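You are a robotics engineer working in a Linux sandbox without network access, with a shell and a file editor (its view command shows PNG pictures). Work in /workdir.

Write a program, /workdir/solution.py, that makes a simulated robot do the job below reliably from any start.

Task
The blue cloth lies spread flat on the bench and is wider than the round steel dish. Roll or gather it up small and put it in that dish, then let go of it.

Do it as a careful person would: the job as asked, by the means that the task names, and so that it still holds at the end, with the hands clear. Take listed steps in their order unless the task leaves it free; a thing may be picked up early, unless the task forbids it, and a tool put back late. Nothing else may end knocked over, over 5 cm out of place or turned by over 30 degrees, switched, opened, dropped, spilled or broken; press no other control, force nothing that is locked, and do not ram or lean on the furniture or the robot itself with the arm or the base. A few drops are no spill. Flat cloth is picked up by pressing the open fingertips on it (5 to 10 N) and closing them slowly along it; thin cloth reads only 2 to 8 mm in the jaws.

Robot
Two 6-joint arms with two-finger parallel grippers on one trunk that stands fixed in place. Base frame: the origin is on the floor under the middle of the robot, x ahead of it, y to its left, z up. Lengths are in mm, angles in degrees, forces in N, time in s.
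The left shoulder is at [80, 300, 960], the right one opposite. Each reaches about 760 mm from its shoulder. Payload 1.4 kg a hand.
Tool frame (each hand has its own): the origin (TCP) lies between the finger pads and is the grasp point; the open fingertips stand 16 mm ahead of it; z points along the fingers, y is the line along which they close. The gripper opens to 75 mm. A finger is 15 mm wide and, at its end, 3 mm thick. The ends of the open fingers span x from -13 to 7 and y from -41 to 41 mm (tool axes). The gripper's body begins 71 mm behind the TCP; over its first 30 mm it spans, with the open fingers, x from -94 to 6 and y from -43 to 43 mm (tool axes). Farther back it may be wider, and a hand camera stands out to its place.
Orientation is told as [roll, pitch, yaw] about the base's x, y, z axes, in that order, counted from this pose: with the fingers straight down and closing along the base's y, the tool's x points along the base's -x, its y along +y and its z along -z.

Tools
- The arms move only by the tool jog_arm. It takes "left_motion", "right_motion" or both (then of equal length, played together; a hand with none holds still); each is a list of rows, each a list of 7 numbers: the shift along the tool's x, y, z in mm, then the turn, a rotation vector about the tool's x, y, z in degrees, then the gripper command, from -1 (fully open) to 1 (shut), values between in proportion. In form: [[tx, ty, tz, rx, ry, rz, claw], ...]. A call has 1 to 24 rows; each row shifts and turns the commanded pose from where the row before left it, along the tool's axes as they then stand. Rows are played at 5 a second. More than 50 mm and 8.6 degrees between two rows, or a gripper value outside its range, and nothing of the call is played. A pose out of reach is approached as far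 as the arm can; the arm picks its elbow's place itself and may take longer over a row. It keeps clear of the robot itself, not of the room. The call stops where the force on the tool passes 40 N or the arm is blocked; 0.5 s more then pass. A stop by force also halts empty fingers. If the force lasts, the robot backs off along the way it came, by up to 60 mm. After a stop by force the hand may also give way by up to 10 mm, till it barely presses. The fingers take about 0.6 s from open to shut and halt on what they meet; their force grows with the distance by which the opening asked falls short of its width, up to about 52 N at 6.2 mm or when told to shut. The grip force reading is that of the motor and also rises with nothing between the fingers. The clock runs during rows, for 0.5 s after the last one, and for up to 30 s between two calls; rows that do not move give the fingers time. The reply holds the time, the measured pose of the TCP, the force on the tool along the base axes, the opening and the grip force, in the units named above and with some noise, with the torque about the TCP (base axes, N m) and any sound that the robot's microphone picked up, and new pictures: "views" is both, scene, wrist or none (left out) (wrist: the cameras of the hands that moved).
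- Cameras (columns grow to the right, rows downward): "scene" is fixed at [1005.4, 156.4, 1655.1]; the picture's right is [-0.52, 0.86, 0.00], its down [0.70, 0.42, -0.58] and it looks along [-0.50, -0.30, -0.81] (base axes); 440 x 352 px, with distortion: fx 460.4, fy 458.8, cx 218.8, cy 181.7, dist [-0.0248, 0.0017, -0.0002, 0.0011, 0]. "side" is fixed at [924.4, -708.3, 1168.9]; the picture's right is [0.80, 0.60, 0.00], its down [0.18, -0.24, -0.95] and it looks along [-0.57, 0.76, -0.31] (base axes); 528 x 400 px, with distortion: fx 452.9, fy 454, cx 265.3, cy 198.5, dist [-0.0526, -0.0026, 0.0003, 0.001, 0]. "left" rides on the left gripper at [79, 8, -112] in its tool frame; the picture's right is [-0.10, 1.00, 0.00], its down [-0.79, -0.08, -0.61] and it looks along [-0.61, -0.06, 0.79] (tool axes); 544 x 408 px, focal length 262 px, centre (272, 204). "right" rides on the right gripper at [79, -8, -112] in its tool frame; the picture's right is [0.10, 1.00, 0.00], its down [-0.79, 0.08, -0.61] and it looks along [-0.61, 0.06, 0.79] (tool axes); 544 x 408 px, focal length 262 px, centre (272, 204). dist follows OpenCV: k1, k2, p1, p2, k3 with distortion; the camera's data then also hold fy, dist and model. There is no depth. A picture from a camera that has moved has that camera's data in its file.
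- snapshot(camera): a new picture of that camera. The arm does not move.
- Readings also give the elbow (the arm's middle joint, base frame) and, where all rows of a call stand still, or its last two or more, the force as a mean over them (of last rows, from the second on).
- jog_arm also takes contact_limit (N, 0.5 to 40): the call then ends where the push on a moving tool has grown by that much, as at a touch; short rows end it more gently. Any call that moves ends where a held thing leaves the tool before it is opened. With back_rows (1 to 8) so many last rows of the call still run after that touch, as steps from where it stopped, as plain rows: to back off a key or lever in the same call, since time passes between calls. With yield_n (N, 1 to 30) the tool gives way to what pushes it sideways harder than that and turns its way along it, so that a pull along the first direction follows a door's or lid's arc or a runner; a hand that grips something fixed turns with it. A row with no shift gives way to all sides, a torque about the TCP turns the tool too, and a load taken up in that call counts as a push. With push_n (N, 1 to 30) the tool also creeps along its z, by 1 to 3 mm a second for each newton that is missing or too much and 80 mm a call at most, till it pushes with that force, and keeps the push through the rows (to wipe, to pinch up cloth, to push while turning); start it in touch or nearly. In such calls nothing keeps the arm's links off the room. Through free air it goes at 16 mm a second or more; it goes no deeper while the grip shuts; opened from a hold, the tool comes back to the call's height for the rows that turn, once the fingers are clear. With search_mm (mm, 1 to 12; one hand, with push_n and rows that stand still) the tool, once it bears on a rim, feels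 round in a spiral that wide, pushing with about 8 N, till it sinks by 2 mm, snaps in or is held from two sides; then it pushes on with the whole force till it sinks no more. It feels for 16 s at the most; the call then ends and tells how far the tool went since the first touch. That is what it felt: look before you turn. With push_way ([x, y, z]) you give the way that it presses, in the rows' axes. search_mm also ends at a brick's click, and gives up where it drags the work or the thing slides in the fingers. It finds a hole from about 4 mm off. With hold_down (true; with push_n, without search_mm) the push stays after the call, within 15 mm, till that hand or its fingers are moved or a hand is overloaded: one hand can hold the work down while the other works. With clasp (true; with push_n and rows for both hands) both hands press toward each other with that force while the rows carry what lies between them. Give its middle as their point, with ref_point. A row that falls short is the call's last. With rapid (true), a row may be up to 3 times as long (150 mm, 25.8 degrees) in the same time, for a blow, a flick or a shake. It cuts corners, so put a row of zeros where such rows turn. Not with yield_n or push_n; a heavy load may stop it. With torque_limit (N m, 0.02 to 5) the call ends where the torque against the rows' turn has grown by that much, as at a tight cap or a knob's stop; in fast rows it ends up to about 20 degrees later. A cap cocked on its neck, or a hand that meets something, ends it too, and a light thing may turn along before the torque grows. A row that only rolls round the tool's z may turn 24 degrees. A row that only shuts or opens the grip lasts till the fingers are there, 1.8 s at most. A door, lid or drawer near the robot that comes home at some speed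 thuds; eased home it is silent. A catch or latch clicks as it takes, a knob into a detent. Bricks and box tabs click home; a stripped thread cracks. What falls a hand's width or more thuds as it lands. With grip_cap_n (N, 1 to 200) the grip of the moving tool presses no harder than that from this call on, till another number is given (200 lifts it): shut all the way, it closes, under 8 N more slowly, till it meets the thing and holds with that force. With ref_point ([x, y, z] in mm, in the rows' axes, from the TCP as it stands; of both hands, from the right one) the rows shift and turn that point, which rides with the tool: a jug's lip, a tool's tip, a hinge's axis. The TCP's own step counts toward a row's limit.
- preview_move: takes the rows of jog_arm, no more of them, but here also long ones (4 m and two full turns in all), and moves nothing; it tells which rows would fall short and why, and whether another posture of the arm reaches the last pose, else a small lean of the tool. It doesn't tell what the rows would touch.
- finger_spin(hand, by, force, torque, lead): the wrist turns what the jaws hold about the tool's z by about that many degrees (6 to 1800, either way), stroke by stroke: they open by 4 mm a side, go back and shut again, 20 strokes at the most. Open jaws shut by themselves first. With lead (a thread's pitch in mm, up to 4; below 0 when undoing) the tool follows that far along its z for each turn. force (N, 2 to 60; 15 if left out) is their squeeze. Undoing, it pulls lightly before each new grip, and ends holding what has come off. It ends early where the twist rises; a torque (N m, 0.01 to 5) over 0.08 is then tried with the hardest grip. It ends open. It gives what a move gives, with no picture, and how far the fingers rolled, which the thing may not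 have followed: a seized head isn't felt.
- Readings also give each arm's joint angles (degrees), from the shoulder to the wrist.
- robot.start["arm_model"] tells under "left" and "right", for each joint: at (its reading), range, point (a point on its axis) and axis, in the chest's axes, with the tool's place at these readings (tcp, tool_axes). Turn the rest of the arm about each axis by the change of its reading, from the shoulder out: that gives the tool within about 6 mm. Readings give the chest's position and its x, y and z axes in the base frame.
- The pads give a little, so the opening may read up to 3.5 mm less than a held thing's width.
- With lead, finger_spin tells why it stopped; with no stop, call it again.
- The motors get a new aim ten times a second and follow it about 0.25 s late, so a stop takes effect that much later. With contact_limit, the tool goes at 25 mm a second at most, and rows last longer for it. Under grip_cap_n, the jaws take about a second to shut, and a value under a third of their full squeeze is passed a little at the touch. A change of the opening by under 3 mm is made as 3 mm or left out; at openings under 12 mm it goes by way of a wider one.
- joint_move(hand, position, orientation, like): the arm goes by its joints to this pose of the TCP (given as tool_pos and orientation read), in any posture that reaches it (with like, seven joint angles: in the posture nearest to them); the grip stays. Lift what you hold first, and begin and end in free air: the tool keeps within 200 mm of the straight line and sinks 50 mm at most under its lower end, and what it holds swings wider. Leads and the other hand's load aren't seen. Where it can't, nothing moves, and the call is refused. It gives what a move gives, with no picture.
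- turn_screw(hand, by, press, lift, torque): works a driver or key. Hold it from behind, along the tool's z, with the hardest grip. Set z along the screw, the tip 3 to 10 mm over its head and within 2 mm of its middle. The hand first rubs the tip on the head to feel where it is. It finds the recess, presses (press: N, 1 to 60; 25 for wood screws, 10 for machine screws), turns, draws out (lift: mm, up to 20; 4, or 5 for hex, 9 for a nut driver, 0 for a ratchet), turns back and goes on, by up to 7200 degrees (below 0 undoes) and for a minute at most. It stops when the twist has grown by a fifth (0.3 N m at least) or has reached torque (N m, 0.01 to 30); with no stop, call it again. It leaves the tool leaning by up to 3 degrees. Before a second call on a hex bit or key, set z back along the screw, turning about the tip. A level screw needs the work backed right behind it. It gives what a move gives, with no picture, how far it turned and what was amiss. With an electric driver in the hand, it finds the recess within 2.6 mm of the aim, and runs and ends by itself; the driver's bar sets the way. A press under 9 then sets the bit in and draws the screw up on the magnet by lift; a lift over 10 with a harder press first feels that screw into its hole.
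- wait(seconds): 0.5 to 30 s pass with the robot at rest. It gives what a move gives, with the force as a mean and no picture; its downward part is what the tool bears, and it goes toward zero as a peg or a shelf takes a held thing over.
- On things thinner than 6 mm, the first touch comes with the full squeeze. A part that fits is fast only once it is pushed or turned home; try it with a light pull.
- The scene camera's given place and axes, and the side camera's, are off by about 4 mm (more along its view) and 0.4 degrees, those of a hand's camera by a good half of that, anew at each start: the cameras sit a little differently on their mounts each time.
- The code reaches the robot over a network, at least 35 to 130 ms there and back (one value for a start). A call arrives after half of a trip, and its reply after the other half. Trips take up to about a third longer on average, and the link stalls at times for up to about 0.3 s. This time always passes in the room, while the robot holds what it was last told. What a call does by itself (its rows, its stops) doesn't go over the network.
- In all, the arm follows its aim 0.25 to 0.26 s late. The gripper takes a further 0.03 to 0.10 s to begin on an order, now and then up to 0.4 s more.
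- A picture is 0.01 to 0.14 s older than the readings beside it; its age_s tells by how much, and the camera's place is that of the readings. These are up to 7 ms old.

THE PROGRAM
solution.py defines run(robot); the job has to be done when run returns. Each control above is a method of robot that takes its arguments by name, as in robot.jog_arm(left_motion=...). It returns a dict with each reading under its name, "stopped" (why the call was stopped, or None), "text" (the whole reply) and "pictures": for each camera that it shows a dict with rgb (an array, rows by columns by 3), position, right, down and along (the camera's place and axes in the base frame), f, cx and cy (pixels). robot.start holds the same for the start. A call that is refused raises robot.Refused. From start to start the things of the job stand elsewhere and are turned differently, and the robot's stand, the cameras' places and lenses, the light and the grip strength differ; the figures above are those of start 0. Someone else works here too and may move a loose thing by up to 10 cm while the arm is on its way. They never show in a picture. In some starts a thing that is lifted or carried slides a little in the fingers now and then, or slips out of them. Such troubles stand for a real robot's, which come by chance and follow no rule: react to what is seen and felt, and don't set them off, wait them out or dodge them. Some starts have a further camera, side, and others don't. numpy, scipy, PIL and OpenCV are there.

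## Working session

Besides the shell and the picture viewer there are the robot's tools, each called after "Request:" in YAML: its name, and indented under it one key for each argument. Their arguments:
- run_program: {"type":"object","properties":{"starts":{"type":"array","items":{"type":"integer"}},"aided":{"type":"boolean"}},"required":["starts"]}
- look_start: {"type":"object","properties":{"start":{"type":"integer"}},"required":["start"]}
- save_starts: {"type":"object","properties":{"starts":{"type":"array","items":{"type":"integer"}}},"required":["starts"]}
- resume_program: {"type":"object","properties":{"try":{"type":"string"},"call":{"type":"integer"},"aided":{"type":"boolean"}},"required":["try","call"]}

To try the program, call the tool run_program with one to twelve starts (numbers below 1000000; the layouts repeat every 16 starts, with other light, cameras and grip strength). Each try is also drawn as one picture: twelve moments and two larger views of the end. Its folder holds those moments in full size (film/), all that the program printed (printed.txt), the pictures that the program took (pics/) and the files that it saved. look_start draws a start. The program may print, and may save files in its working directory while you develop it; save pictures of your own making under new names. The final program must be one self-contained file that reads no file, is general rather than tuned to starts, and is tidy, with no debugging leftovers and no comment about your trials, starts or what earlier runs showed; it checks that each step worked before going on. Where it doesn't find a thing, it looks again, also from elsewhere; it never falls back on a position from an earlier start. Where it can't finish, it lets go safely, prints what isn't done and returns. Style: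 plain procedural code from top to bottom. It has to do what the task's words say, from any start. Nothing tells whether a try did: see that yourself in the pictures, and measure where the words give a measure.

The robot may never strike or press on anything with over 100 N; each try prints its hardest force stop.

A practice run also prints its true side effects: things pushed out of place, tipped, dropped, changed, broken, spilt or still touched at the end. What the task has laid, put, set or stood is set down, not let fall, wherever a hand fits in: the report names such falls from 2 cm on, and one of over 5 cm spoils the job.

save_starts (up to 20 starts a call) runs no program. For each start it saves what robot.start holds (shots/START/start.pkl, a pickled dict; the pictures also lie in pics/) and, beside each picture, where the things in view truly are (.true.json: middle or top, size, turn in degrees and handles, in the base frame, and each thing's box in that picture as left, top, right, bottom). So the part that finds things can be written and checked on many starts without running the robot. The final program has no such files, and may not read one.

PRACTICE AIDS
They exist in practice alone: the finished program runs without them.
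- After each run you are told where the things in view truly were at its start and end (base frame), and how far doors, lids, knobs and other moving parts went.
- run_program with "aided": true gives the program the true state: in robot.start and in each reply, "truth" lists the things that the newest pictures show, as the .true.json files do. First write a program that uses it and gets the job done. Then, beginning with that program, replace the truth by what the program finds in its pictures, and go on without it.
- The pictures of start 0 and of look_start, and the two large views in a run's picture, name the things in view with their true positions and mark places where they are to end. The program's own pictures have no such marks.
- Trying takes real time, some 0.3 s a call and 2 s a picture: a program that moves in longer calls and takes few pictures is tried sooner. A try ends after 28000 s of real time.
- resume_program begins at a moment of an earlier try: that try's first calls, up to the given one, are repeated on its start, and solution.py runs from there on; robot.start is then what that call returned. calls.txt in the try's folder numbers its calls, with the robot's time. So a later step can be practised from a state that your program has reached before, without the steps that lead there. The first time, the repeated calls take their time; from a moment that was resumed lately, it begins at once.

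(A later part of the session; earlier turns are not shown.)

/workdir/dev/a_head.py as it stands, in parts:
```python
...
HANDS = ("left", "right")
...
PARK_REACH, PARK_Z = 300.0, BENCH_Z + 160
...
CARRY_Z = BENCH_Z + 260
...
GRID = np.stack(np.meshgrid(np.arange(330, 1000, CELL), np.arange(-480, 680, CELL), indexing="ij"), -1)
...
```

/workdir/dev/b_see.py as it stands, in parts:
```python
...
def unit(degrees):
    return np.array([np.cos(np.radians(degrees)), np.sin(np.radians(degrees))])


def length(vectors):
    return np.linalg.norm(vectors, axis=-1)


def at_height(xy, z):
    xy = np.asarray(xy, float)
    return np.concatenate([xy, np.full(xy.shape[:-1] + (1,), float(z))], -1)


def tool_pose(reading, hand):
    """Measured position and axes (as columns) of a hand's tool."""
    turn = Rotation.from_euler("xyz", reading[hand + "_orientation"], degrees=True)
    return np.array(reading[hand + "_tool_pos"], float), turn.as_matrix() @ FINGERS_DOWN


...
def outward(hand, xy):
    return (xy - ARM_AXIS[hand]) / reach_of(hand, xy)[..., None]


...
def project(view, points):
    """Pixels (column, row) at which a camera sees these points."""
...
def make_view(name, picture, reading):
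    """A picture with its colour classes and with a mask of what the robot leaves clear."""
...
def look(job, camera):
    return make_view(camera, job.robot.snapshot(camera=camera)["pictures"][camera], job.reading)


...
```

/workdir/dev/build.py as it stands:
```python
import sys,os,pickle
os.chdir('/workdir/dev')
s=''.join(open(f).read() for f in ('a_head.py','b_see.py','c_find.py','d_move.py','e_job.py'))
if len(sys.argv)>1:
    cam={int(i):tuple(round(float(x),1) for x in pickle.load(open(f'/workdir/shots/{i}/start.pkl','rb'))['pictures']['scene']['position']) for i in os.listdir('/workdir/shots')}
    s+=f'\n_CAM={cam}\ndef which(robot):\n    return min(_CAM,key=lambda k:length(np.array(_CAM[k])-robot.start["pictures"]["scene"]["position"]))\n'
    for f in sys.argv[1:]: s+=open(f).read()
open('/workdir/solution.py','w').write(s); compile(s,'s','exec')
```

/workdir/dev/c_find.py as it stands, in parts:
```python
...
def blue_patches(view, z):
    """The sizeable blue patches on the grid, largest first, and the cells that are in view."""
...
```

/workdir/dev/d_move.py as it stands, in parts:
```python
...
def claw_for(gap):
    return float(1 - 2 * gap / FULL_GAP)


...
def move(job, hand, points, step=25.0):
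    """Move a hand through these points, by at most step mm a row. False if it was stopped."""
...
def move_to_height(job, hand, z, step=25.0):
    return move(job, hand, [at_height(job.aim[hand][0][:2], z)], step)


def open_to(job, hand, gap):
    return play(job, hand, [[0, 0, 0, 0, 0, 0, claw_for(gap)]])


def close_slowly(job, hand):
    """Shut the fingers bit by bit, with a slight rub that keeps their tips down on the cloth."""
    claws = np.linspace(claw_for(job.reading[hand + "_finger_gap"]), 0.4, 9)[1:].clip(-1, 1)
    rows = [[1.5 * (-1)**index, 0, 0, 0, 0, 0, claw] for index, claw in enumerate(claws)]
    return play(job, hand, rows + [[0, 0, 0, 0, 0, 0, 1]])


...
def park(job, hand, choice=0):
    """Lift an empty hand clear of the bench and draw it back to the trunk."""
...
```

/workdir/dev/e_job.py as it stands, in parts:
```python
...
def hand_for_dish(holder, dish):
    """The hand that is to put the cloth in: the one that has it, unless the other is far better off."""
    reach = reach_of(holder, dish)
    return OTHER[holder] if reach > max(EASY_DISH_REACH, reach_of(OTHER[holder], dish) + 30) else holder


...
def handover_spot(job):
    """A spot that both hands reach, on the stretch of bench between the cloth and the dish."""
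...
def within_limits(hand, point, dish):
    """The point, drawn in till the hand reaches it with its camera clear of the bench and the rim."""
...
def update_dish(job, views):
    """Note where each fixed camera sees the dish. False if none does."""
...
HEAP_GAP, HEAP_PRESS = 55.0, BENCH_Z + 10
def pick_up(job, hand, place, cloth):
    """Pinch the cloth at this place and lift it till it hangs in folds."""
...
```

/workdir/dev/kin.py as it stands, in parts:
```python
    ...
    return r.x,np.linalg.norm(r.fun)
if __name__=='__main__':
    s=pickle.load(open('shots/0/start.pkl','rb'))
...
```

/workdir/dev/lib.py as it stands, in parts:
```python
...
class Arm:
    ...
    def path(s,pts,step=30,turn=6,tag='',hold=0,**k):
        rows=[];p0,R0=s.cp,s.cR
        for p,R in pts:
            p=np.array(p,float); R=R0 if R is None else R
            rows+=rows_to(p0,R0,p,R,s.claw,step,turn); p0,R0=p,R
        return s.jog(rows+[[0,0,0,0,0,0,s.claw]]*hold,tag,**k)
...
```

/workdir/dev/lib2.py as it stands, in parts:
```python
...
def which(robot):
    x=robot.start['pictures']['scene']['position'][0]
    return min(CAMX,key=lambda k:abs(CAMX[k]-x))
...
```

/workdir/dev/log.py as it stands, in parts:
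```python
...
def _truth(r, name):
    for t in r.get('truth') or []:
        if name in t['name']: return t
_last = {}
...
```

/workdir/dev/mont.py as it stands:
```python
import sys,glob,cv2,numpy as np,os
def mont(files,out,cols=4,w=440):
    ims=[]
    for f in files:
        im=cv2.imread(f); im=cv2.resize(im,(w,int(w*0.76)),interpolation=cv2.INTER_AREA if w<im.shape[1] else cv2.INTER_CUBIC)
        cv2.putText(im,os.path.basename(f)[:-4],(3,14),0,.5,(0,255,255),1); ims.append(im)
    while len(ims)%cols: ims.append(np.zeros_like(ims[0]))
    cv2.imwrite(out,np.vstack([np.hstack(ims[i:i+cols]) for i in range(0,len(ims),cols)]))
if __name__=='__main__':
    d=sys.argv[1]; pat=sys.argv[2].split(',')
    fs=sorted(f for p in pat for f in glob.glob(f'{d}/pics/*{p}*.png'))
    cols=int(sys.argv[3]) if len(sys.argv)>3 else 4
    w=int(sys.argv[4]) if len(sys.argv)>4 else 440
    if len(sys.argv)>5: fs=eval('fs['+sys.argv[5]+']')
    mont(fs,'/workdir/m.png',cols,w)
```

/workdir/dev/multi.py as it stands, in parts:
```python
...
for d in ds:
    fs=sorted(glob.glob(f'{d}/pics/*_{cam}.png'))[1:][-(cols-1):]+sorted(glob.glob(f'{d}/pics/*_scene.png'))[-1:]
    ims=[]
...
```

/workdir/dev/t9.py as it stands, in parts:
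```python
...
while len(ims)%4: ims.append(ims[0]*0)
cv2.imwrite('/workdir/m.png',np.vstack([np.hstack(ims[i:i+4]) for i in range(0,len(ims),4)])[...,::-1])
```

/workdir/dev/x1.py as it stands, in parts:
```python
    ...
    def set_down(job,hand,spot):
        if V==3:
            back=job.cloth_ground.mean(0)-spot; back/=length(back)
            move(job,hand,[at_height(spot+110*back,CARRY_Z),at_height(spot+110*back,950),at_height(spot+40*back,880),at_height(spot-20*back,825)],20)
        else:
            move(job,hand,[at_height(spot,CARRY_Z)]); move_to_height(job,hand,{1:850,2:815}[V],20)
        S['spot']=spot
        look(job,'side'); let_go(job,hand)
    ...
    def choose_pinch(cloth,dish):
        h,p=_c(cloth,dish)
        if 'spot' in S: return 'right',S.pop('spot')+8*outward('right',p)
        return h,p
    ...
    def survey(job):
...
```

```bash
cd /workdir; cat > dev/ends.py <<'EOF'
import sys,glob,cv2,numpy as np,os,json,re
sys.path.insert(0,'/workdir/dev')
exec(open('/workdir/dev/a_head.py').read()+open('/workdir/dev/b_see.py').read())
def crop(f,P,mm,w):
    im=cv2.imread(f); j=json.load(open(f[:-4]+'.json')); v={k:np.array(x) for k,x in j.items() if k in('position','right','down','along','f','fy','cx','cy','dist')}
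    c=project(v,P); S=int(mm*v['f']/length(P-v['position']))
    im=cv2.resize(cv2.getRectSubPix(im,(S,S),(float(c[0]),float(c[1]))),(w,w),interpolation=cv2.INTER_CUBIC)
    return im
if __name__=='__main__':
    ims=[]
    for d in sorted(glob.glob(f'/workdir/runs/{sys.argv[1]}_*'),key=lambda d:int(d.split('start')[1])):
        t=open(d+'/log.txt').read(); P=np.r_[eval(re.findall(r'find_dish scene.*-> (\[.*?\])',t)[-1]),835.]
        for cam in ('scene','side'):
            fs=sorted(glob.glob(f'{d}/pics/*_{cam}.png'))
            im=crop(fs[-1],P,260,200) if fs else np.zeros((200,200,3),np.uint8); cv2.putText(im,d.split('start')[1],(3,14),0,.5,(0,255,255),1); ims.append(im)
    while len(ims)%6: ims.append(ims[0]*0)
    cv2.imwrite('/workdir/m.png',np.vstack([np.hstack(ims[i:i+6]) for i in range(0,len(ims),6)]))
EOF
cat runs/010_start0/pics/$(ls runs/010_start0/pics | grep scene.json | head -1) | head -c 600; echo; python3 dev/ends.py 010; for s in 3 208; do echo == $s; sed -E 's/ dish \[.*//; s/ F \[[^]]*\]//' runs/010_start$s/log.txt | grep -v 'find_dish\|let_go\|in_place\|moved' | tail -n +10 | cut -c1-220; done
```

```text
{"position": [1005.4, 156.4, 1655.1], "right": [-0.5173, 0.8558, 0.0], "down": [0.6958, 0.4205, -0.5823], "along": [-0.4983, -0.3012, -0.813], "f": 460.4, "cx": 218.8, "cy": 181.7, "fy": 458.8, "dist": [-0.0248, 0.0017, -0.0002, 0.0011, 0], "model": "radial", "age_s": 0.08}
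== 3
  l t18 n8 aim [681, 249, 778] at [696, 250, 813] tilt 42 gap 75.1/0  | c [714, 250, 803] rel [-2, 372] top 805 open 1.00 r 161/803 164/803 171/803 165/804 own 171/803 165/804 161/803 164/803
  l t25 n9 aim [681, 249, 778] at [700, 248, 812] tilt 43 gap 8.2/26  | c [717, 250, 807] rel [1, 372] top 833 open 0.79 r 150/803 143/803 150/803 139/804 own 150/803 139/804 150/803 143/803
  l t28 n12 aim [681, 249, 1060] at [682, 251, 1044] tilt 57 gap 7.8/26  | c [692, 255, 989] rel [-24, 377] top 1055 open 0.27 r 69/954 84/957 93/1001 81/987 own 77/929 53/917 59/919 68/919
* holds_cloth  left -> True
* pick_up  left [696, 248] cloth(True,[696, 248],46716) -> True
* handover_spot  -> [644, 30]
  l t30 n9 aim [644, 30, 1060] at [646, 34, 1059] tilt 62 gap 7.8/25  | c [657, 28, 1004] rel [-59, 150] top 1070 open 0.27 r 79/973 94/1005 77/991 69/973 own 77/939 53/931 63/938 60/930
  l t33 n11 aim [644, 30, 850] at [646, 31, 855] tilt 44 gap 7.8/25  | c [660, 23, 826] rel [-56, 145] top 872 open 0.30 r 57/803 87/804 95/803 84/811 own 95/803 70/803 59/803 77/804
  l t34 n1 aim [644, 30, 850] at [647, 31, 856] tilt 44 gap 55.1/0  | c [661, 25, 826] rel [-55, 147] top 876 open 0.33 r 63/818 100/805 94/803 85/815 own 94/803 72/803 61/803 100/805
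  l t36 n7 aim [644, 30, 940] at [645, 31, 928] tilt 48 gap 55.1/0  | c [661, 27, 825] rel [-55, 149] top 875 open 0.33 r 72/828 99/805 93/803 85/816 own 93/803 72/803 63/803 99/805
* put_in_dish  left -> False
  l t39 n13 aim [360, 300, 960] at [363, 300, 961] tilt 20 gap 55.1/0  | c [661, 27, 825] rel [-55, 149] top 875 open 0.33 r 72/828 99/805 93/803 85/816 own 93/803 72/803 63/803 99/805
* find_cloth scene -> cloth(False,[667, 34],18476)
* choose_pinch cloth(False,[667, 34],18476) [716, -122] -> (right,[651, 34])
  r t43 n14 aim [642, 29, 910] at [645, 27, 917] tilt 54 gap 64.9/0  | c [661, 27, 825] rel [-55, 149] top 875 open 0.33 r 72/828 99/805 93/803 85/816 own 93/803 72/803 63/803 99/805
  r t45 n6 aim [642, 29, 840] at [644, 27, 849] tilt 50 gap 64.9/0  | c [662, 27, 819] rel [-54, 149] top 852 open 0.33 r 64/818 99/805 94/803 84/817 own 94/803 73/803 64/803 99/805
  r t48 n9 aim [642, 29, 840] at [646, 28, 846] tilt 50 gap 8.5/50  | c [663, 27, 818] rel [-53, 149] top 850 open 0.33 r 60/820 98/805 94/803 80/813 own 94/803 73/804 64/803 98/805
  r t50 n10 aim [642, 29, 1060] at [646, 27, 1042] tilt 67 gap 8.2/49  | c [667, 36, 986] rel [-49, 158] top 1046 open 0.22 r 58/951 80/941 69/957 82/1002 own 52/916 72/952 22/911 55/908
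* holds_cloth  right -> True
* pick_up  right [651, 34] cloth(False,[667, 34],18476) -> True
  r t52 n7 aim [717, -122, 1060] at [713, -117, 1064] tilt 71 gap 8.2/47  | c [736, -109, 1009] rel [20, 13] top 1070 open 0.22 r 104/966 60/980 58/1022 63/978 own 55/933 46/974 18/935 79/932
  r t55 n8 aim [717, -122, 900] at [715, -118, 906] tilt 56 gap 8.2/47  | c [733, -114, 858] rel [17, 8] top 911 open 0.23 r 78/844 94/836 63/831 63/879 own 60/821 55/823 16/817 61/831
  r t73 n77 aim [716, -122, 840] at [723, -120, 855] tilt 55 gap 7.8/46  | c [724, -101, 836] rel [8, 21] top 875 open 0.25 r 59/825 100/827 72/859 57/842 own 72/859 49/817 14/819 103/822
* overhang scene [718, -124] -> 41.2
* overhang side [712, -116] -> 13.8
  r t91 n79 aim [716, -122, 840] at [724, -120, 856] tilt 56 gap 7.8/46  | c [719, -108, 836] rel [3, 14] top 877 open 0.23 r 69/850 89/863 68/845 70/845 own 70/854 70/845 49/817 85/875
* overhang scene [718, -124] -> -3.9
* overhang side [712, -116] -> 2.9
  r t92 n2 aim [716, -122, 828] at [725, -120, 855] tilt 56 gap 7.8/46  | c [719, -108, 835] rel [3, 14] top 876 open 0.23 r 69/850 88/864 68/845 70/845 own 70/854 70/845 49/817 84/875
  r t93 n1 aim [716, -122, 828] at [725, -121, 854] tilt 56 gap 54.7/0  | c [717, -94, 834] rel [1, 28] top 861 open 0.24 r 75/854 111/818 69/857 60/834 own 69/857 59/817 49/817 111/818
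  r t95 n8 aim [716, -122, 940] at [715, -123, 923] tilt 57 gap 54.7/0  | c [716, -96, 836] rel [0, 26] top 865 open 0.25 r 77/854 109/809 69/856 63/834 own 69/856 60/817 51/817 109/809
* put_in_dish  right -> True
  r t99 n13 aim [360, -300, 960] at [363, -299, 961] tilt 20 gap 54.7/0  | c [716, -96, 836] rel [0, 26] top 865 open 0.25 r 77/854 109/809 69/856 63/834 own 69/856 60/817 51/817 109/809
* find_cloth scene -> cloth(False,[704, -112],15044)
* overhang scene [720, -126] -> 57.1
* overhang side [714, -118] -> 10.6
END 57.13838787997952  | c [716, -96, 836] rel [0, 26] top 865 open 0.25 r 77/854 109/809 69/856 63/834 own 69/856 60/817 51/817 109/809
Not done: the cloth is not gathered in the dish, because end.
== 208
  l t16 n8 aim [607, 201, 778] at [618, 201, 822] tilt 26 gap 74.9/0  | c [649, 189, 803] rel [-12, 446] top 806 open 1.00 r 161/803 164/803 170/803 165/804 own 170/803 165/804 161/803 164/803
  l t23 n9 aim [607, 201, 778] at [629, 199, 823] tilt 28 gap 7.3/22  | c [656, 190, 807] rel [-5, 447] top 848 open 0.78 r 152/803 149/803 143/808 140/804 own 143/808 140/804 152/803 149/803
  l t26 n12 aim [607, 201, 1060] at [608, 203, 1049] tilt 44 gap 7.3/21  | c [621, 203, 974] rel [-40, 460] top 1044 open 0.24 r 76/934 67/929 68/991 60/932 own 53/926 25/901 50/889 55/903
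* holds_cloth  left -> True
* pick_up  left [622, 198] cloth(True,[622, 199],56424) -> True
* handover_spot  -> [602, 0]
  l t28 n9 aim [602, 0, 1060] at [601, 6, 1061] tilt 57 gap 7.3/20  | c [618, 2, 985] rel [-43, 259] top 1057 open 0.23 r 69/947 64/939 67/995 59/927 own 50/932 4/910 63/906 51/914
  l t32 n13 aim [602, 0, 815] at [614, -2, 844] tilt 40 gap 7.3/20  | c [614, -5, 817] rel [-47, 252] top 845 open 0.27 r 79/807 88/817 92/810 73/805 own 65/803 12/801 61/811 63/803
  l t33 n1 aim [602, 0, 815] at [615, -3, 844] tilt 41 gap 55.1/0  | c [608, -25, 816] rel [-53, 232] top 849 open 0.28 r 95/812 70/803 95/809 75/806 own 70/803 13/801 63/810 72/803
  l t36 n9 aim [602, 0, 940] at [604, 3, 930] tilt 43 gap 55.1/0  | c [606, -23, 821] rel [-55, 234] top 861 open 0.29 r 81/808 69/816 97/809 78/805 own 67/803 12/802 65/810 71/803
* put_in_dish  left -> False
  l t39 n13 aim [360, 300, 960] at [363, 300, 961] tilt 20 gap 55.1/0  | c [606, -23, 821] rel [-55, 234] top 861 open 0.29 r 81/808 69/816 97/809 78/805 own 67/803 12/802 65/810 71/803
* find_cloth scene -> cloth(False,[597, -22],17532)
* choose_pinch cloth(False,[597, -22],17532) [648, -259] -> (right,[609, 4])
  r t42 n12 aim [600, -1, 910] at [601, -2, 918] tilt 43 gap 44.9/0  | c [606, -23, 821] rel [-55, 234] top 861 open 0.29 r 81/808 69/816 97/809 78/805 own 67/803 12/802 65/810 71/803
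  r t45 n10 aim [600, -1, 800] at [616, 6, 846] tilt 42 gap 44.9/0  | c [614, -20, 816] rel [-47, 237] top 846 open 0.27 r 87/813 70/804 98/832 81/803 own 71/803 19/802 81/804 65/803
  r t48 n9 aim [600, -1, 800] at [623, 5, 846] tilt 43 gap 10.9/51  | c [619, -20, 817] rel [-42, 237] top 848 open 0.25 r 54/804 87/812 75/806 99/830 own 75/806 20/802 88/804 61/803
  r t51 n11 aim [600, -1, 1060] at [602, -2, 1044] tilt 55 gap 10.6/52  | c [602, -19, 993] rel [-59, 238] top 1034 open 0.21 r 73/958 89/984 64/1017 80/957 own 61/951 50/951 75/937 80/948
* holds_cloth  right -> True
* pick_up  right [609, 4] cloth(False,[597, -22],17532) -> True
  r t54 n11 aim [647, -259, 1060] at [645, -253, 1063] tilt 52 gap 10.2/49  | c [636, -260, 1015] rel [-25, -3] top 1058 open 0.21 r 49/982 65/989 90/983 108/988 own 90/983 76/978 97/962 50/955
  r t56 n9 aim [647, -259, 900] at [648, -255, 905] tilt 35 gap 10.2/49  | c [627, -266, 866] rel [-34, -9] top 912 open 0.22 r 33/824 58/830 104/852 103/853 own 104/852 89/846 102/827 34/817
  r t74 n77 aim [648, -259, 840] at [663, -257, 865] tilt 35 gap 10.2/48  | c [637, -273, 837] rel [-4, 11] top 874 open 0.24 r 50/832 69/848 68/852 89/830 own 61/825 58/817 89/830 67/839
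* overhang scene [646, -256] -> 17.0
* overhang side [652, -268] -> -8.6
  r t93 n79 aim [648, -259, 840] at [661, -257, 863] tilt 35 gap 10.2/48  | c [633, -273, 836] rel [-7, 0] top 874 open 0.21 r 49/834 53/839 76/848 85/834 own 60/817 51/816 84/817 53/828
* overhang scene [646, -256] -> 1.9
* overhang side [652, -268] -> -6.5
  r t94 n2 aim [648, -259, 828] at [662, -256, 862] tilt 34 gap 10.2/48  | c [633, -273, 836] rel [-7, 0] top 874 open 0.21 r 49/834 53/839 76/848 85/834 own 60/817 51/816 84/818 53/828
  r t95 n1 aim [648, -259, 828] at [661, -256, 854] tilt 34 gap 54.5/0  | c [632, -281, 836] rel [-8, -8] top 878 open 0.22 r 56/831 58/826 80/858 89/829 own 60/817 53/817 86/815 50/824
  r t97 n8 aim [648, -259, 940] at [646, -258, 931] tilt 37 gap 54.5/0  | c [625, -281, 839] rel [-15, -8] top 877 open 0.23 r 51/836 57/828 71/857 95/832 own 59/817 53/817 83/807 55/820
* put_in_dish  right -> True
  r t100 n10 aim [360, -300, 960] at [362, -298, 960] tilt 20 gap 54.5/0  | c [625, -281, 839] rel [-15, -8] top 877 open 0.23 r 51/836 57/828 71/857 95/832 own 59/817 53/817 83/807 55/820
* find_cloth scene -> cloth(False,[589, -281],16320)
* overhang scene [626, -270] -> -10.1
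* overhang side [632, -278] -> -5.5
END -5.537117343885612  | c [625, -281, 839] rel [-15, -8] top 877 open 0.23 r 51/836 57/828 71/857 95/832 own 59/817 53/817 83/807 55/820
Not done: the cloth is not gathered in the dish, because end.
```

View /workdir/m.png

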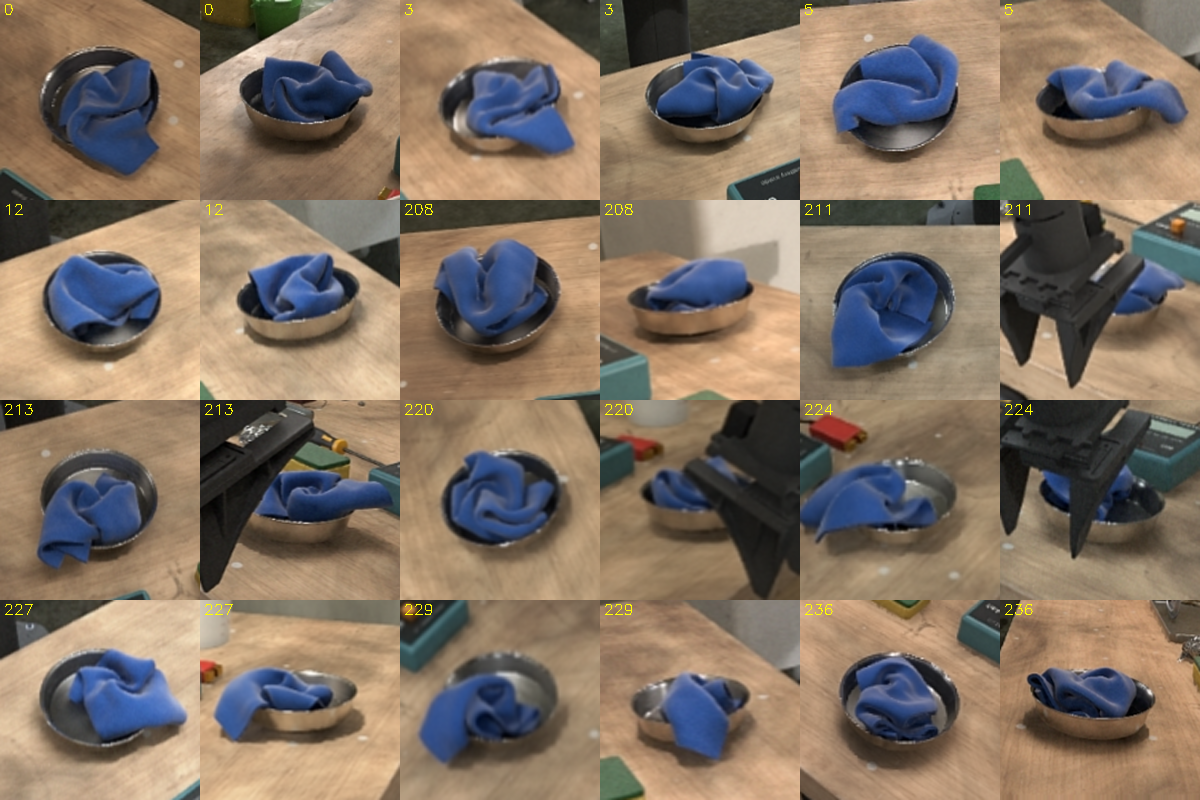

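```bash
cd /workdir; cat > dev/tail.py <<'EOF'
import sys,glob,re
for d in sorted(glob.glob(f'/workdir/runs/{sys.argv[1]}_*'),key=lambda d:int(d.split('start')[1])):
    L=open(d+'/log.txt').read().split('\n'); o=[]; on=False
    for l in L:
        if 'dish_in_place' in l and not on: on=True; o.append('\n   ')
        if 'overhang' in l and l.startswith('*'): o.append('oh%.0f'%float(l.split('->')[1]))
        if 'STOP' in l: o.append(re.search('STOP[^|]*',l)[0][:60])
        m=re.search(r'n(\d+) aim \[.*?\] at \[(.*?), (.*?), (.*?)\].* gap (\S+) .*rel \[(.*?), (.*?)\] top (\d+).* r (.*) dish \[(.*?), (.*?),',l)
        if m and on:
            r=max(int(x.split('/')[0]) for x in m[9].replace('own ','').split())
            o.append(f'[n{m[1]} h{int(m[2])-int(m[10])},{int(m[3])-int(m[11])},{m[4]} c{m[6]},{m[7]} t{int(m[8])-800} r{r}]')
        if 'put_in_dish' in l: on=False
    print(d.split('start')[1],L[0] if 'variant' in L[0] else '',' '.join(o))
EOF
python3 dev/tail.py 010
```

```text
0 variant 1 
    [n8 h0,3,908 c14,-6 t108 r90] [n77 h12,3,863 c22,11 t68 r105] oh39 oh21 [n79 h17,-1,864 c20,9 t71 r90] oh20 oh17 [n2 h18,-1,861 c19,9 t70 r89] [n1 h19,-2,860 c17,24 t71 r99] [n8 h2,-4,927 c13,23 t71 r98] oh37 oh9
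3 variant 1 
    [n8 h-1,4,906 c17,8 t111 r94] [n77 h7,2,855 c8,21 t75 r103] oh41 oh14 [n79 h8,2,856 c3,14 t77 r89] oh-4 oh3 [n2 h9,2,855 c3,14 t76 r88] [n1 h9,1,854 c1,28 t61 r111] [n8 h-1,-1,923 c0,26 t65 r109] oh57 oh11
5 variant 1 
    [n8 h1,7,906 c12,13 t112 r92] [n77 h5,6,847 c-9,4 t67 r86] oh-4 oh16 [n79 h5,5,851 c-15,0 t68 r104] oh6 oh44 [n2 h6,6,847 c-15,1 t66 r106] [n1 h6,6,844 c-17,14 t61 r108] [n8 h1,2,928 c-18,12 t61 r110] oh8 oh51
12 variant 1 
    [n8 h-5,-1,904 c-1,-4 t134 r84] [n77 h-2,0,847 c-4,-1 t77 r68] oh-5 oh-2 [n2 h0,0,845 c-2,-1 t75 r68] [n1 h-1,0,840 c-4,-6 t75 r73] [n8 h-4,-2,926 c-5,-4 t77 r71] oh-1 oh-5
208 variant 2 
    [n9 h-13,2,905 c-34,-9 t112 r104] [n77 h22,27,865 c-4,11 t74 r89] oh17 oh-9 [n79 h21,16,863 c-7,0 t74 r85] oh2 oh-6 [n2 h22,17,862 c-7,0 t74 r85] [n1 h21,17,854 c-8,-8 t78 r89] [n8 h6,15,931 c-15,-8 t77 r95] oh-10 oh-6
211 variant 2 
    [n8 h-12,6,905 c-28,-11 t118 r102] [n77 h-3,2,849 c10,-10 t67 r98] oh18 [n79 h0,-1,851 c12,-7 t69 r98] oh13 [n2 h0,0,850 c13,-7 t69 r98] [n1 h1,0,849 c16,-22 t69 r106] [n8 h-7,-3,926 c10,-22 t69 r104] oh37
213 variant 2 
    [n9 h0,-2,907 c-9,-10 t109 r88] [n77 h7,-2,854 c23,-4 t75 r89] oh5 oh12 [n79 h8,-3,853 c24,-6 t72 r101] oh19 oh28 [n2 h9,-2,852 c24,-5 t72 r101] [n1 h7,-1,849 c29,-19 t73 r113] [n8 h1,-4,926 c23,-22 t72 r115] oh35 oh40
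220 variant 2 
    [n8 h-3,5,907 c10,-3 t109 r87] [n77 h1,9,846 c8,4 t67 r71] oh-6 [n2 h4,9,844 c10,5 t66 r71] [n1 h4,9,841 c10,5 t65 r73] [n8 h-2,6,927 c7,3 t75 r74] oh-1
224 variant 3 
    [n9 h5,5,908 c29,6 t107 r116] [n77 h21,3,862 c32,25 t71 r119] oh47 oh-5 [n79 h21,6,863 c31,25 t72 r121] oh45 oh-4 [n2 h22,6,863 c31,25 t72 r121] [n1 h22,4,862 c29,38 t73 r128] [n8 h6,2,928 c25,36 t73 r126] oh55 oh-8
227 variant 3 
    [n8 h0,3,905 c21,24 t126 r114] [n77 h5,3,851 c19,22 t71 r107] oh34 oh82 [n79 h5,2,850 c19,21 t71 r107] oh33 oh80 [n2 h9,2,849 c22,22 t71 r109] [n1 h8,3,849 c22,28 t68 r113] [n8 h0,1,928 c19,25 t70 r111] oh31 oh97
229 variant 3 
    [n9 h-8,5,907 c18,19 t124 r96] [n77 h1,5,851 c16,33 t80 r114] oh46 oh81 [n79 h3,4,853 c15,31 t80 r106] oh41 oh79 [n2 h5,4,851 c16,31 t79 r107] [n1 h3,3,849 c11,41 t82 r111] [n8 h-5,0,926 c9,37 t86 r114] oh46 oh83
236 variant 3 
    [n9 h3,4,905 c8,17 t117 r91] [n77 h9,3,850 c-3,2 t68 r75] oh-5 oh2 [n2 h10,3,848 c-3,2 t67 r75] [n1 h9,3,843 c-4,1 t65 r77] [n8 h4,2,928 c-6,1 t65 r78] oh-5 oh-4
```

```bash
cd /workdir; python3 - <<'EOF'
import sys,glob,re; sys.path.insert(0,'dev')
from ends import *
rows=[]
for s in (0,5,227,229,213):
    d=f'/workdir/runs/010_start{s}'; t=open(d+'/log.txt').read(); P=np.r_[eval(re.findall(r'find_dish scene.*-> (\[.*?\])',t)[-1]),855.]
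    a=sorted(glob.glob(d+'/pics/*_scene.png'))[-4:]; b=sorted(glob.glob(d+'/pics/*_side.png'))[-3:-1]
    rows.append(np.hstack([crop(f,P,280,210) for f in a+b]))
cv2.imwrite('m.png',np.vstack(rows))
EOF
```

```text
(no output)
```

View /workdir/m.png

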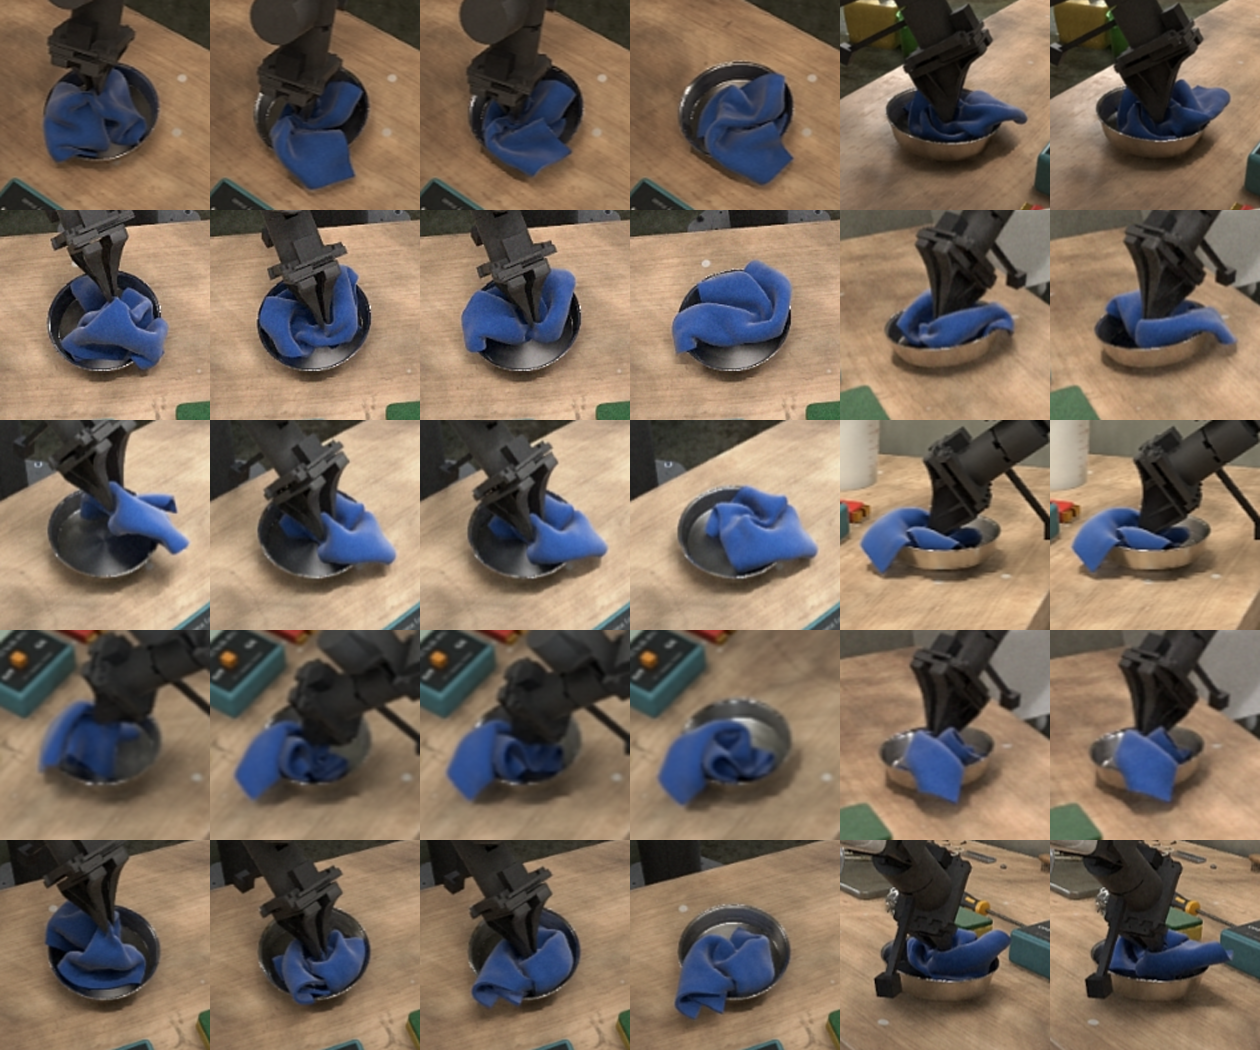

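```bash
cd /workdir; cat > dev/t10.py <<'EOF'
import sys,glob,re,json; sys.path.insert(0,'/workdir/dev')
exec(''.join(open('/workdir/dev/'+f).read() for f in ('a_head.py','b_see.py','c_find.py')))
far={h+k:v for h in HANDS for k,v in (('_tool_pos',[-900,0,0]),('_orientation',[0,0,0]),('_elbow',[-900,0,0]),('_finger_gap',75))}
def load(f):
    j=json.load(open(f[:-4]+'.json')); p={k:np.array(x) for k,x in j.items() if k in('position','right','down','along','f','fy','cx','cy','dist')}
    p['rgb']=cv2.imread(f)[...,::-1]; v=make_view('scene',p,far); v['clear'][:]=True; return v
if __name__=='__main__':
  for d in sorted(glob.glob('/workdir/runs/010_*')):
    t=open(d+'/log.txt').read(); D=np.array(eval(re.findall(r'find_dish scene.*-> (\[.*?\])',t)[-1]))
    v=load(sorted(glob.glob(d+'/pics/*_scene.png'))[-1]); p,_=blue_patches(v,850); c=GRID[p[0]]
    o,R=cv2.minEnclosingCircle(np.float32(c)); k=np.argmax(length(c-D))
    print(d[-8:],'cen',(c.mean(0)-D).round(),'circ',(o-D).round(),round(R),'far',c[k]-D,round(length(c[k]-D)),re.search(r'END.*(rel .*) dish',t)[1])
EOF
python3 dev/t10.py; python3 - <<'EOF'
import glob,sys; sys.path.insert(0,'/workdir/dev')
from mont import mont
fs=[]
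for s in (0,3,211,229): fs+=sorted(glob.glob(f'/workdir/runs/010_start{s}/pics/*_right.png'))[1:4]
mont(fs,'/workdir/m.png',3,380)
EOF
```

```text
0_start0 cen [15. 30.] circ [ 6. 44.] 82 far [70. 94.] 117 rel [13, 23] top 871 open 0.26 r 78/855 98/823 73/853 45/817 own 52/819 58/817 63/830 98/823
_start12 cen [1. 2.] circ [1. 3.] 72 far [38. 64.] 74 rel [-5, -4] top 877 open 0.22 r 68/841 56/844 68/841 71/853 own 56/830 58/818 59/818 59/818
start208 cen [-14.  -6.] circ [-13. -10.] 78 far [-68. -66.] 95 rel [-15, -8] top 877 open 0.23 r 51/836 57/828 71/857 95/832 own 59/817 53/817 83/807 55/820
start211 cen [ 19. -13.] circ [ 27. -11.] 88 far [100. -60.] 117 rel [10, -22] top 869 open 0.26 r 71/845 59/819 63/832 104/834 own 44/823 17/817 66/838 51/819
start213 cen [ 25. -24.] circ [ 28. -27.] 76 far [ 68. -90.] 113 rel [23, -22] top 872 open 0.23 r 115/850 56/830 51/817 90/855 own 98/850 115/850 13/817 51/817
start220 cen [1. 8.] circ [-3.  1.] 77 far [-20.  76.] 79 rel [7, 3] top 875 open 0.23 r 64/843 66/842 63/832 74/851 own 47/818 58/818 41/817 42/817
start224 cen [25. 38.] circ [15. 44.] 88 far [ 68. 114.] 133 rel [25, 36] top 873 open 0.26 r 126/826 124/822 61/823 48/851 own 124/822 61/823 64/831 107/802
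start227 cen [17. 23.] circ [22. 26.] 75 far [90. 60.] 108 rel [19, 25] top 870 open 0.24 r 111/821 68/847 39/827 58/831 own 59/819 59/824 48/820 104/803
start229 cen [ 6. 44.] circ [-2. 49.] 77 far [ -2. 126.] 126 rel [9, 37] top 886 open 0.21 r 114/832 94/836 52/820 36/840 own 65/834 64/831 67/840 107/806
start236 cen [-13.   2.] circ [-7. -3.] 69 far [-74. -18.] 76 rel [-6, 1] top 865 open 0.21 r 59/830 64/833 78/859 64/830 own 73/853 61/826 59/819 54/820
0_start3 cen [-4. 42.] circ [-4. 47.] 93 far [-12. 140.] 141 rel [0, 26] top 865 open 0.25 r 77/854 109/809 69/856 63/834 own 69/856 60/817 51/817 109/809
0_start5 cen [-13.   3.] circ [-6. -1.] 87 far [-82.  38.] 90 rel [-18, 12] top 861 open 0.28 r 81/841 69/847 110/803 77/844 own 58/819 83/824 60/820 110/803
```

View /workdir/m.png

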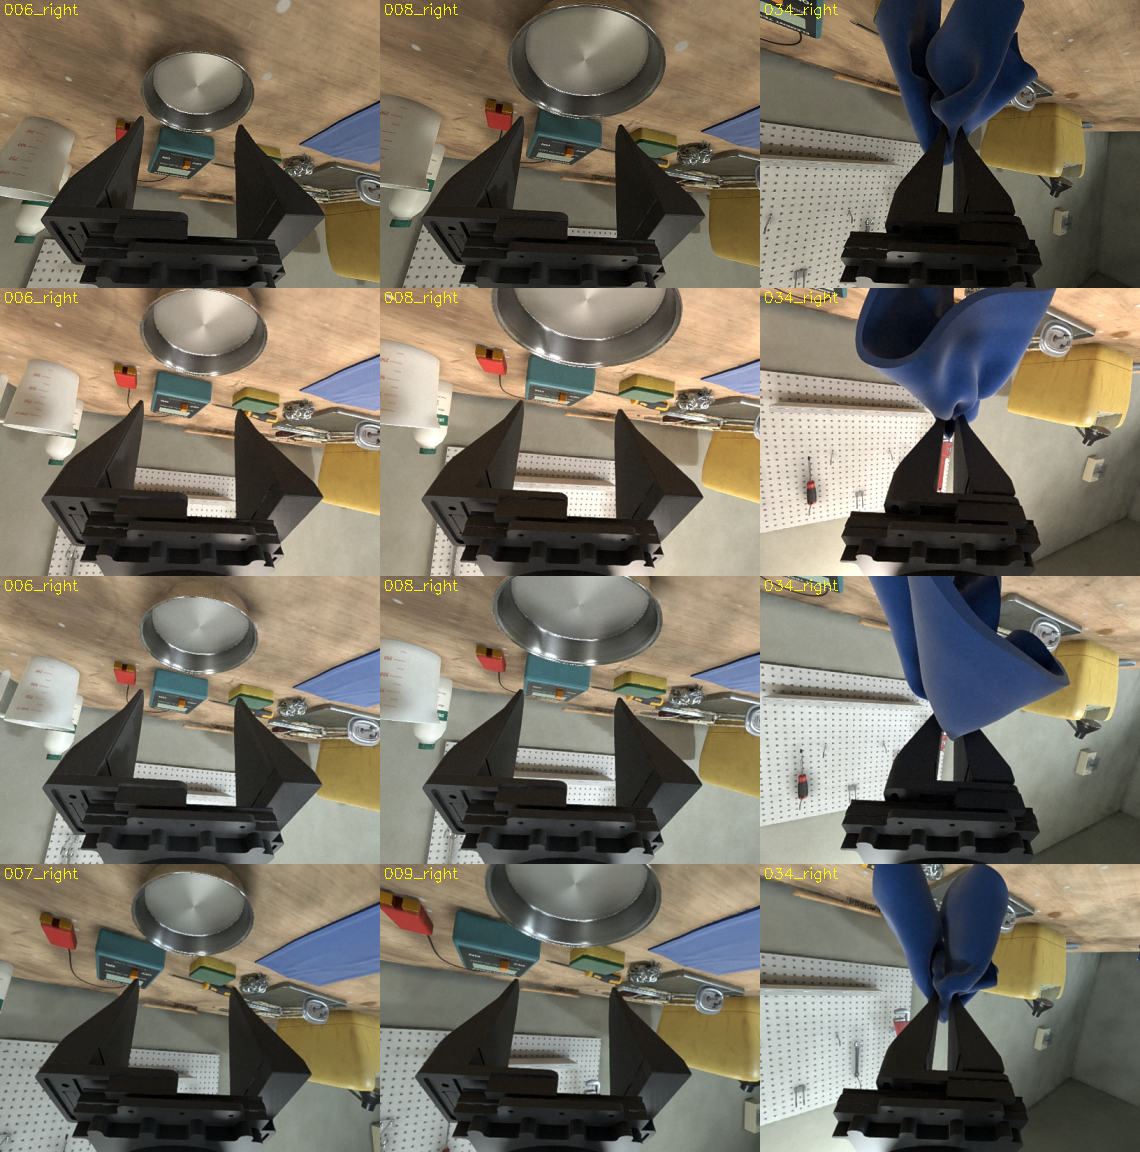

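```bash
cd /workdir/dev; cat > x2.py <<'EOF'
def far_of(job,view=None):
    view=view or look(job,'scene'); D=job.dish_seen['scene']
    p,_=blue_patches(view,848); c=[GRID[k] for k in p if length(GRID[k]-D).min()<100]
    if not c: return np.array([1.,0]),0.,np.zeros(2)
    c=np.vstack(c)-D; r=length(c); k=np.argsort(r)[-12:]; f=c[k[-1]]
    return f/length(f),float(r[k[0]]),c.mean(0)
def note(job,tag,far):
    t=_truth(job.reading,'cloth'); dd=_truth(job.reading,'dish') or _last.get('d')
    if not t: print('@',tag,'far',round(far[1])); return
    d=np.array(dd['centre']); K=np.array(t['corners']+t['own_corners']); r=length(K[:,:2]-d[:2]); k=np.argmax(r)
    print('@',tag,'f%d<%d'%(far[1],np.degrees(np.arctan2(far[0][1],far[0][0]))),'R%d/%d'%(r[k],K[k,2]-800),'t%d'%(t['top_z']-800),'c%d'%length(np.array(t['centre'][:2])-d[:2]),'d%d'%length(d[:2]-_last.setdefault('d0',d[:2])))
def lim(job,hand,xy,z): return within_limits(hand,at_height(xy,z),job.dish)
def release(job,hand):
    open_to(job,hand,max(24,job.reading[hand+'_finger_gap']+14)); move_to_height(job,hand,PARK_Z-20,15)
def orbit(job,hand,centre,prof):
    turns,radii,heights=np.transpose(prof); out=outward(hand,job.dish); start=np.degrees(np.arctan2(out[1],out[0]))-90
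    return [lim(job,hand,centre+np.interp(t,turns,radii)*(unit(start+360*t)-.15*out),800+np.interp(t,turns,heights)) for t in np.arange(0,turns[-1]+.01,1/16)]
def check(job,hand,tag):
    park(job,hand); v=look(job,'scene'); update_dish(job,[v]); f=far_of(job,v); note(job,tag,f); return f
def tuck(job,hand,f,V):
    u=outward(hand,job.dish); w,r,_=f; L=min(r-73+25,75)
    if V==1:
        a=job.dish+50*w-12*u; b=a-L*w
        job.claw[hand]=claw_for(16)
        move(job,hand,[lim(job,hand,a,930),lim(job,hand,a,900)],35); move(job,hand,[lim(job,hand,a,838),lim(job,hand,b,835),lim(job,hand,b,920)],10)
    else:
        a=job.dish+42*w-12*u; b=a-L*w
        job.claw[hand]=claw_for(42)
        move(job,hand,[lim(job,hand,a,930),lim(job,hand,a,900)],35); move(job,hand,[lim(job,hand,a,835)],12); close_slowly(job,hand)
        move(job,hand,[lim(job,hand,a,880),lim(job,hand,b-10*w,875),lim(job,hand,b,840)],12); release(job,hand)
def gather_into_dish(job):
    w=which(job.robot); V=1 if w<100 else 2; rng=np.random.default_rng(w); print('@ V%d'%V)
    globals().update(HEAP_GAP=65,HEAP_PRESS=835)
    for k in range(4):
        cloth,views=survey(job)
        if job.cloth_ground is None: job.cloth_ground=cloth.cells
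        hand,place=choose_pinch(cloth,job.dish)
        if not pick_up(job,hand,place,cloth): continue
        if hand_for_dish(hand,job.dish)==hand: break
        set_down(job,hand,handover_spot(job))
    u=outward(hand,job.dish)
    for cyc in range(4):
        c=job.dish-8*u
        if cyc:
            job.claw[hand]=claw_for(55)
            move(job,hand,[lim(job,hand,c,930)],35); move(job,hand,[lim(job,hand,c,825)],12); close_slowly(job,hand); move(job,hand,[lim(job,hand,c,1020)])
            c=c+22*unit(rng.uniform(0,360))
            move(job,hand,orbit(job,hand,c,[(0,0,100),(.25,25,100),(1.25,20,65),(1.5,0,50)]),22)
        else:
            move(job,hand,[at_height(c,CARRY_Z),at_height(c,900)]); note(job,'low',far_of(job))
            move(job,hand,orbit(job,hand,c,[(0,0,100),(.25,50,100),(1.25,50,75),(2.25,42,62),(3,32,58),(3.25,0,58)]),22)
            for i in range(4):
                f=far_of(job); note(job,'held',f)
                if f[1]<80 or i==3: break
                c=c-f[0]*min(f[1]-70,35); o=c+8*u-job.dish; c=job.dish-8*u+o*min(1,42/length(o))
                move(job,hand,[lim(job,hand,c-15*f[0],875),lim(job,hand,c,855)],10)
            move(job,hand,[lim(job,hand,c,838)],10)
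        release(job,hand); f=check(job,hand,'\n  FREE')
        for i in range(4):
            if f[1]<82: break
            tuck(job,hand,f,V); f=check(job,hand,'T')
EOF
cat > notes.py <<'EOF'
import sys,glob,re
for d in sorted(glob.glob(f'/workdir/runs/{sys.argv[1]}_*'),key=lambda d:int(d.split('start')[1])):
    t=open(d+'/log.txt').read()
    print(d.split('start')[1],'; '.join(a or b[:50] for a,b in re.findall(r'@ (\n?.*)|(STOP[^|\n]*|Trace.*)',t)))
EOF
python3 build.py x2.py log.py; python3 mock.py 224; python3 mock.py 9; grep -c . /tmp/mk/log.txt
```

```text
The cloth lies gathered in the dish.
The cloth lies gathered in the dish.
59/workdir/solution.py:672: UserWarning: Gimbal lock detected. Setting third angle to zero since it is not possible to uniquely determine all angles.
  ok = _play(job, hand, rows); r = job.reading
/workdir/solution.py:475: RuntimeWarning: Mean of empty slice.
  return job.reading[hand + "_finger_gap"] > 0.8 and view["blue"][under_tips].mean() > 0.3
numpy/_core/_methods.py:144: RuntimeWarning: invalid value encountered in scalar divide
  ret = ret.dtype.type(ret / rcount)
```

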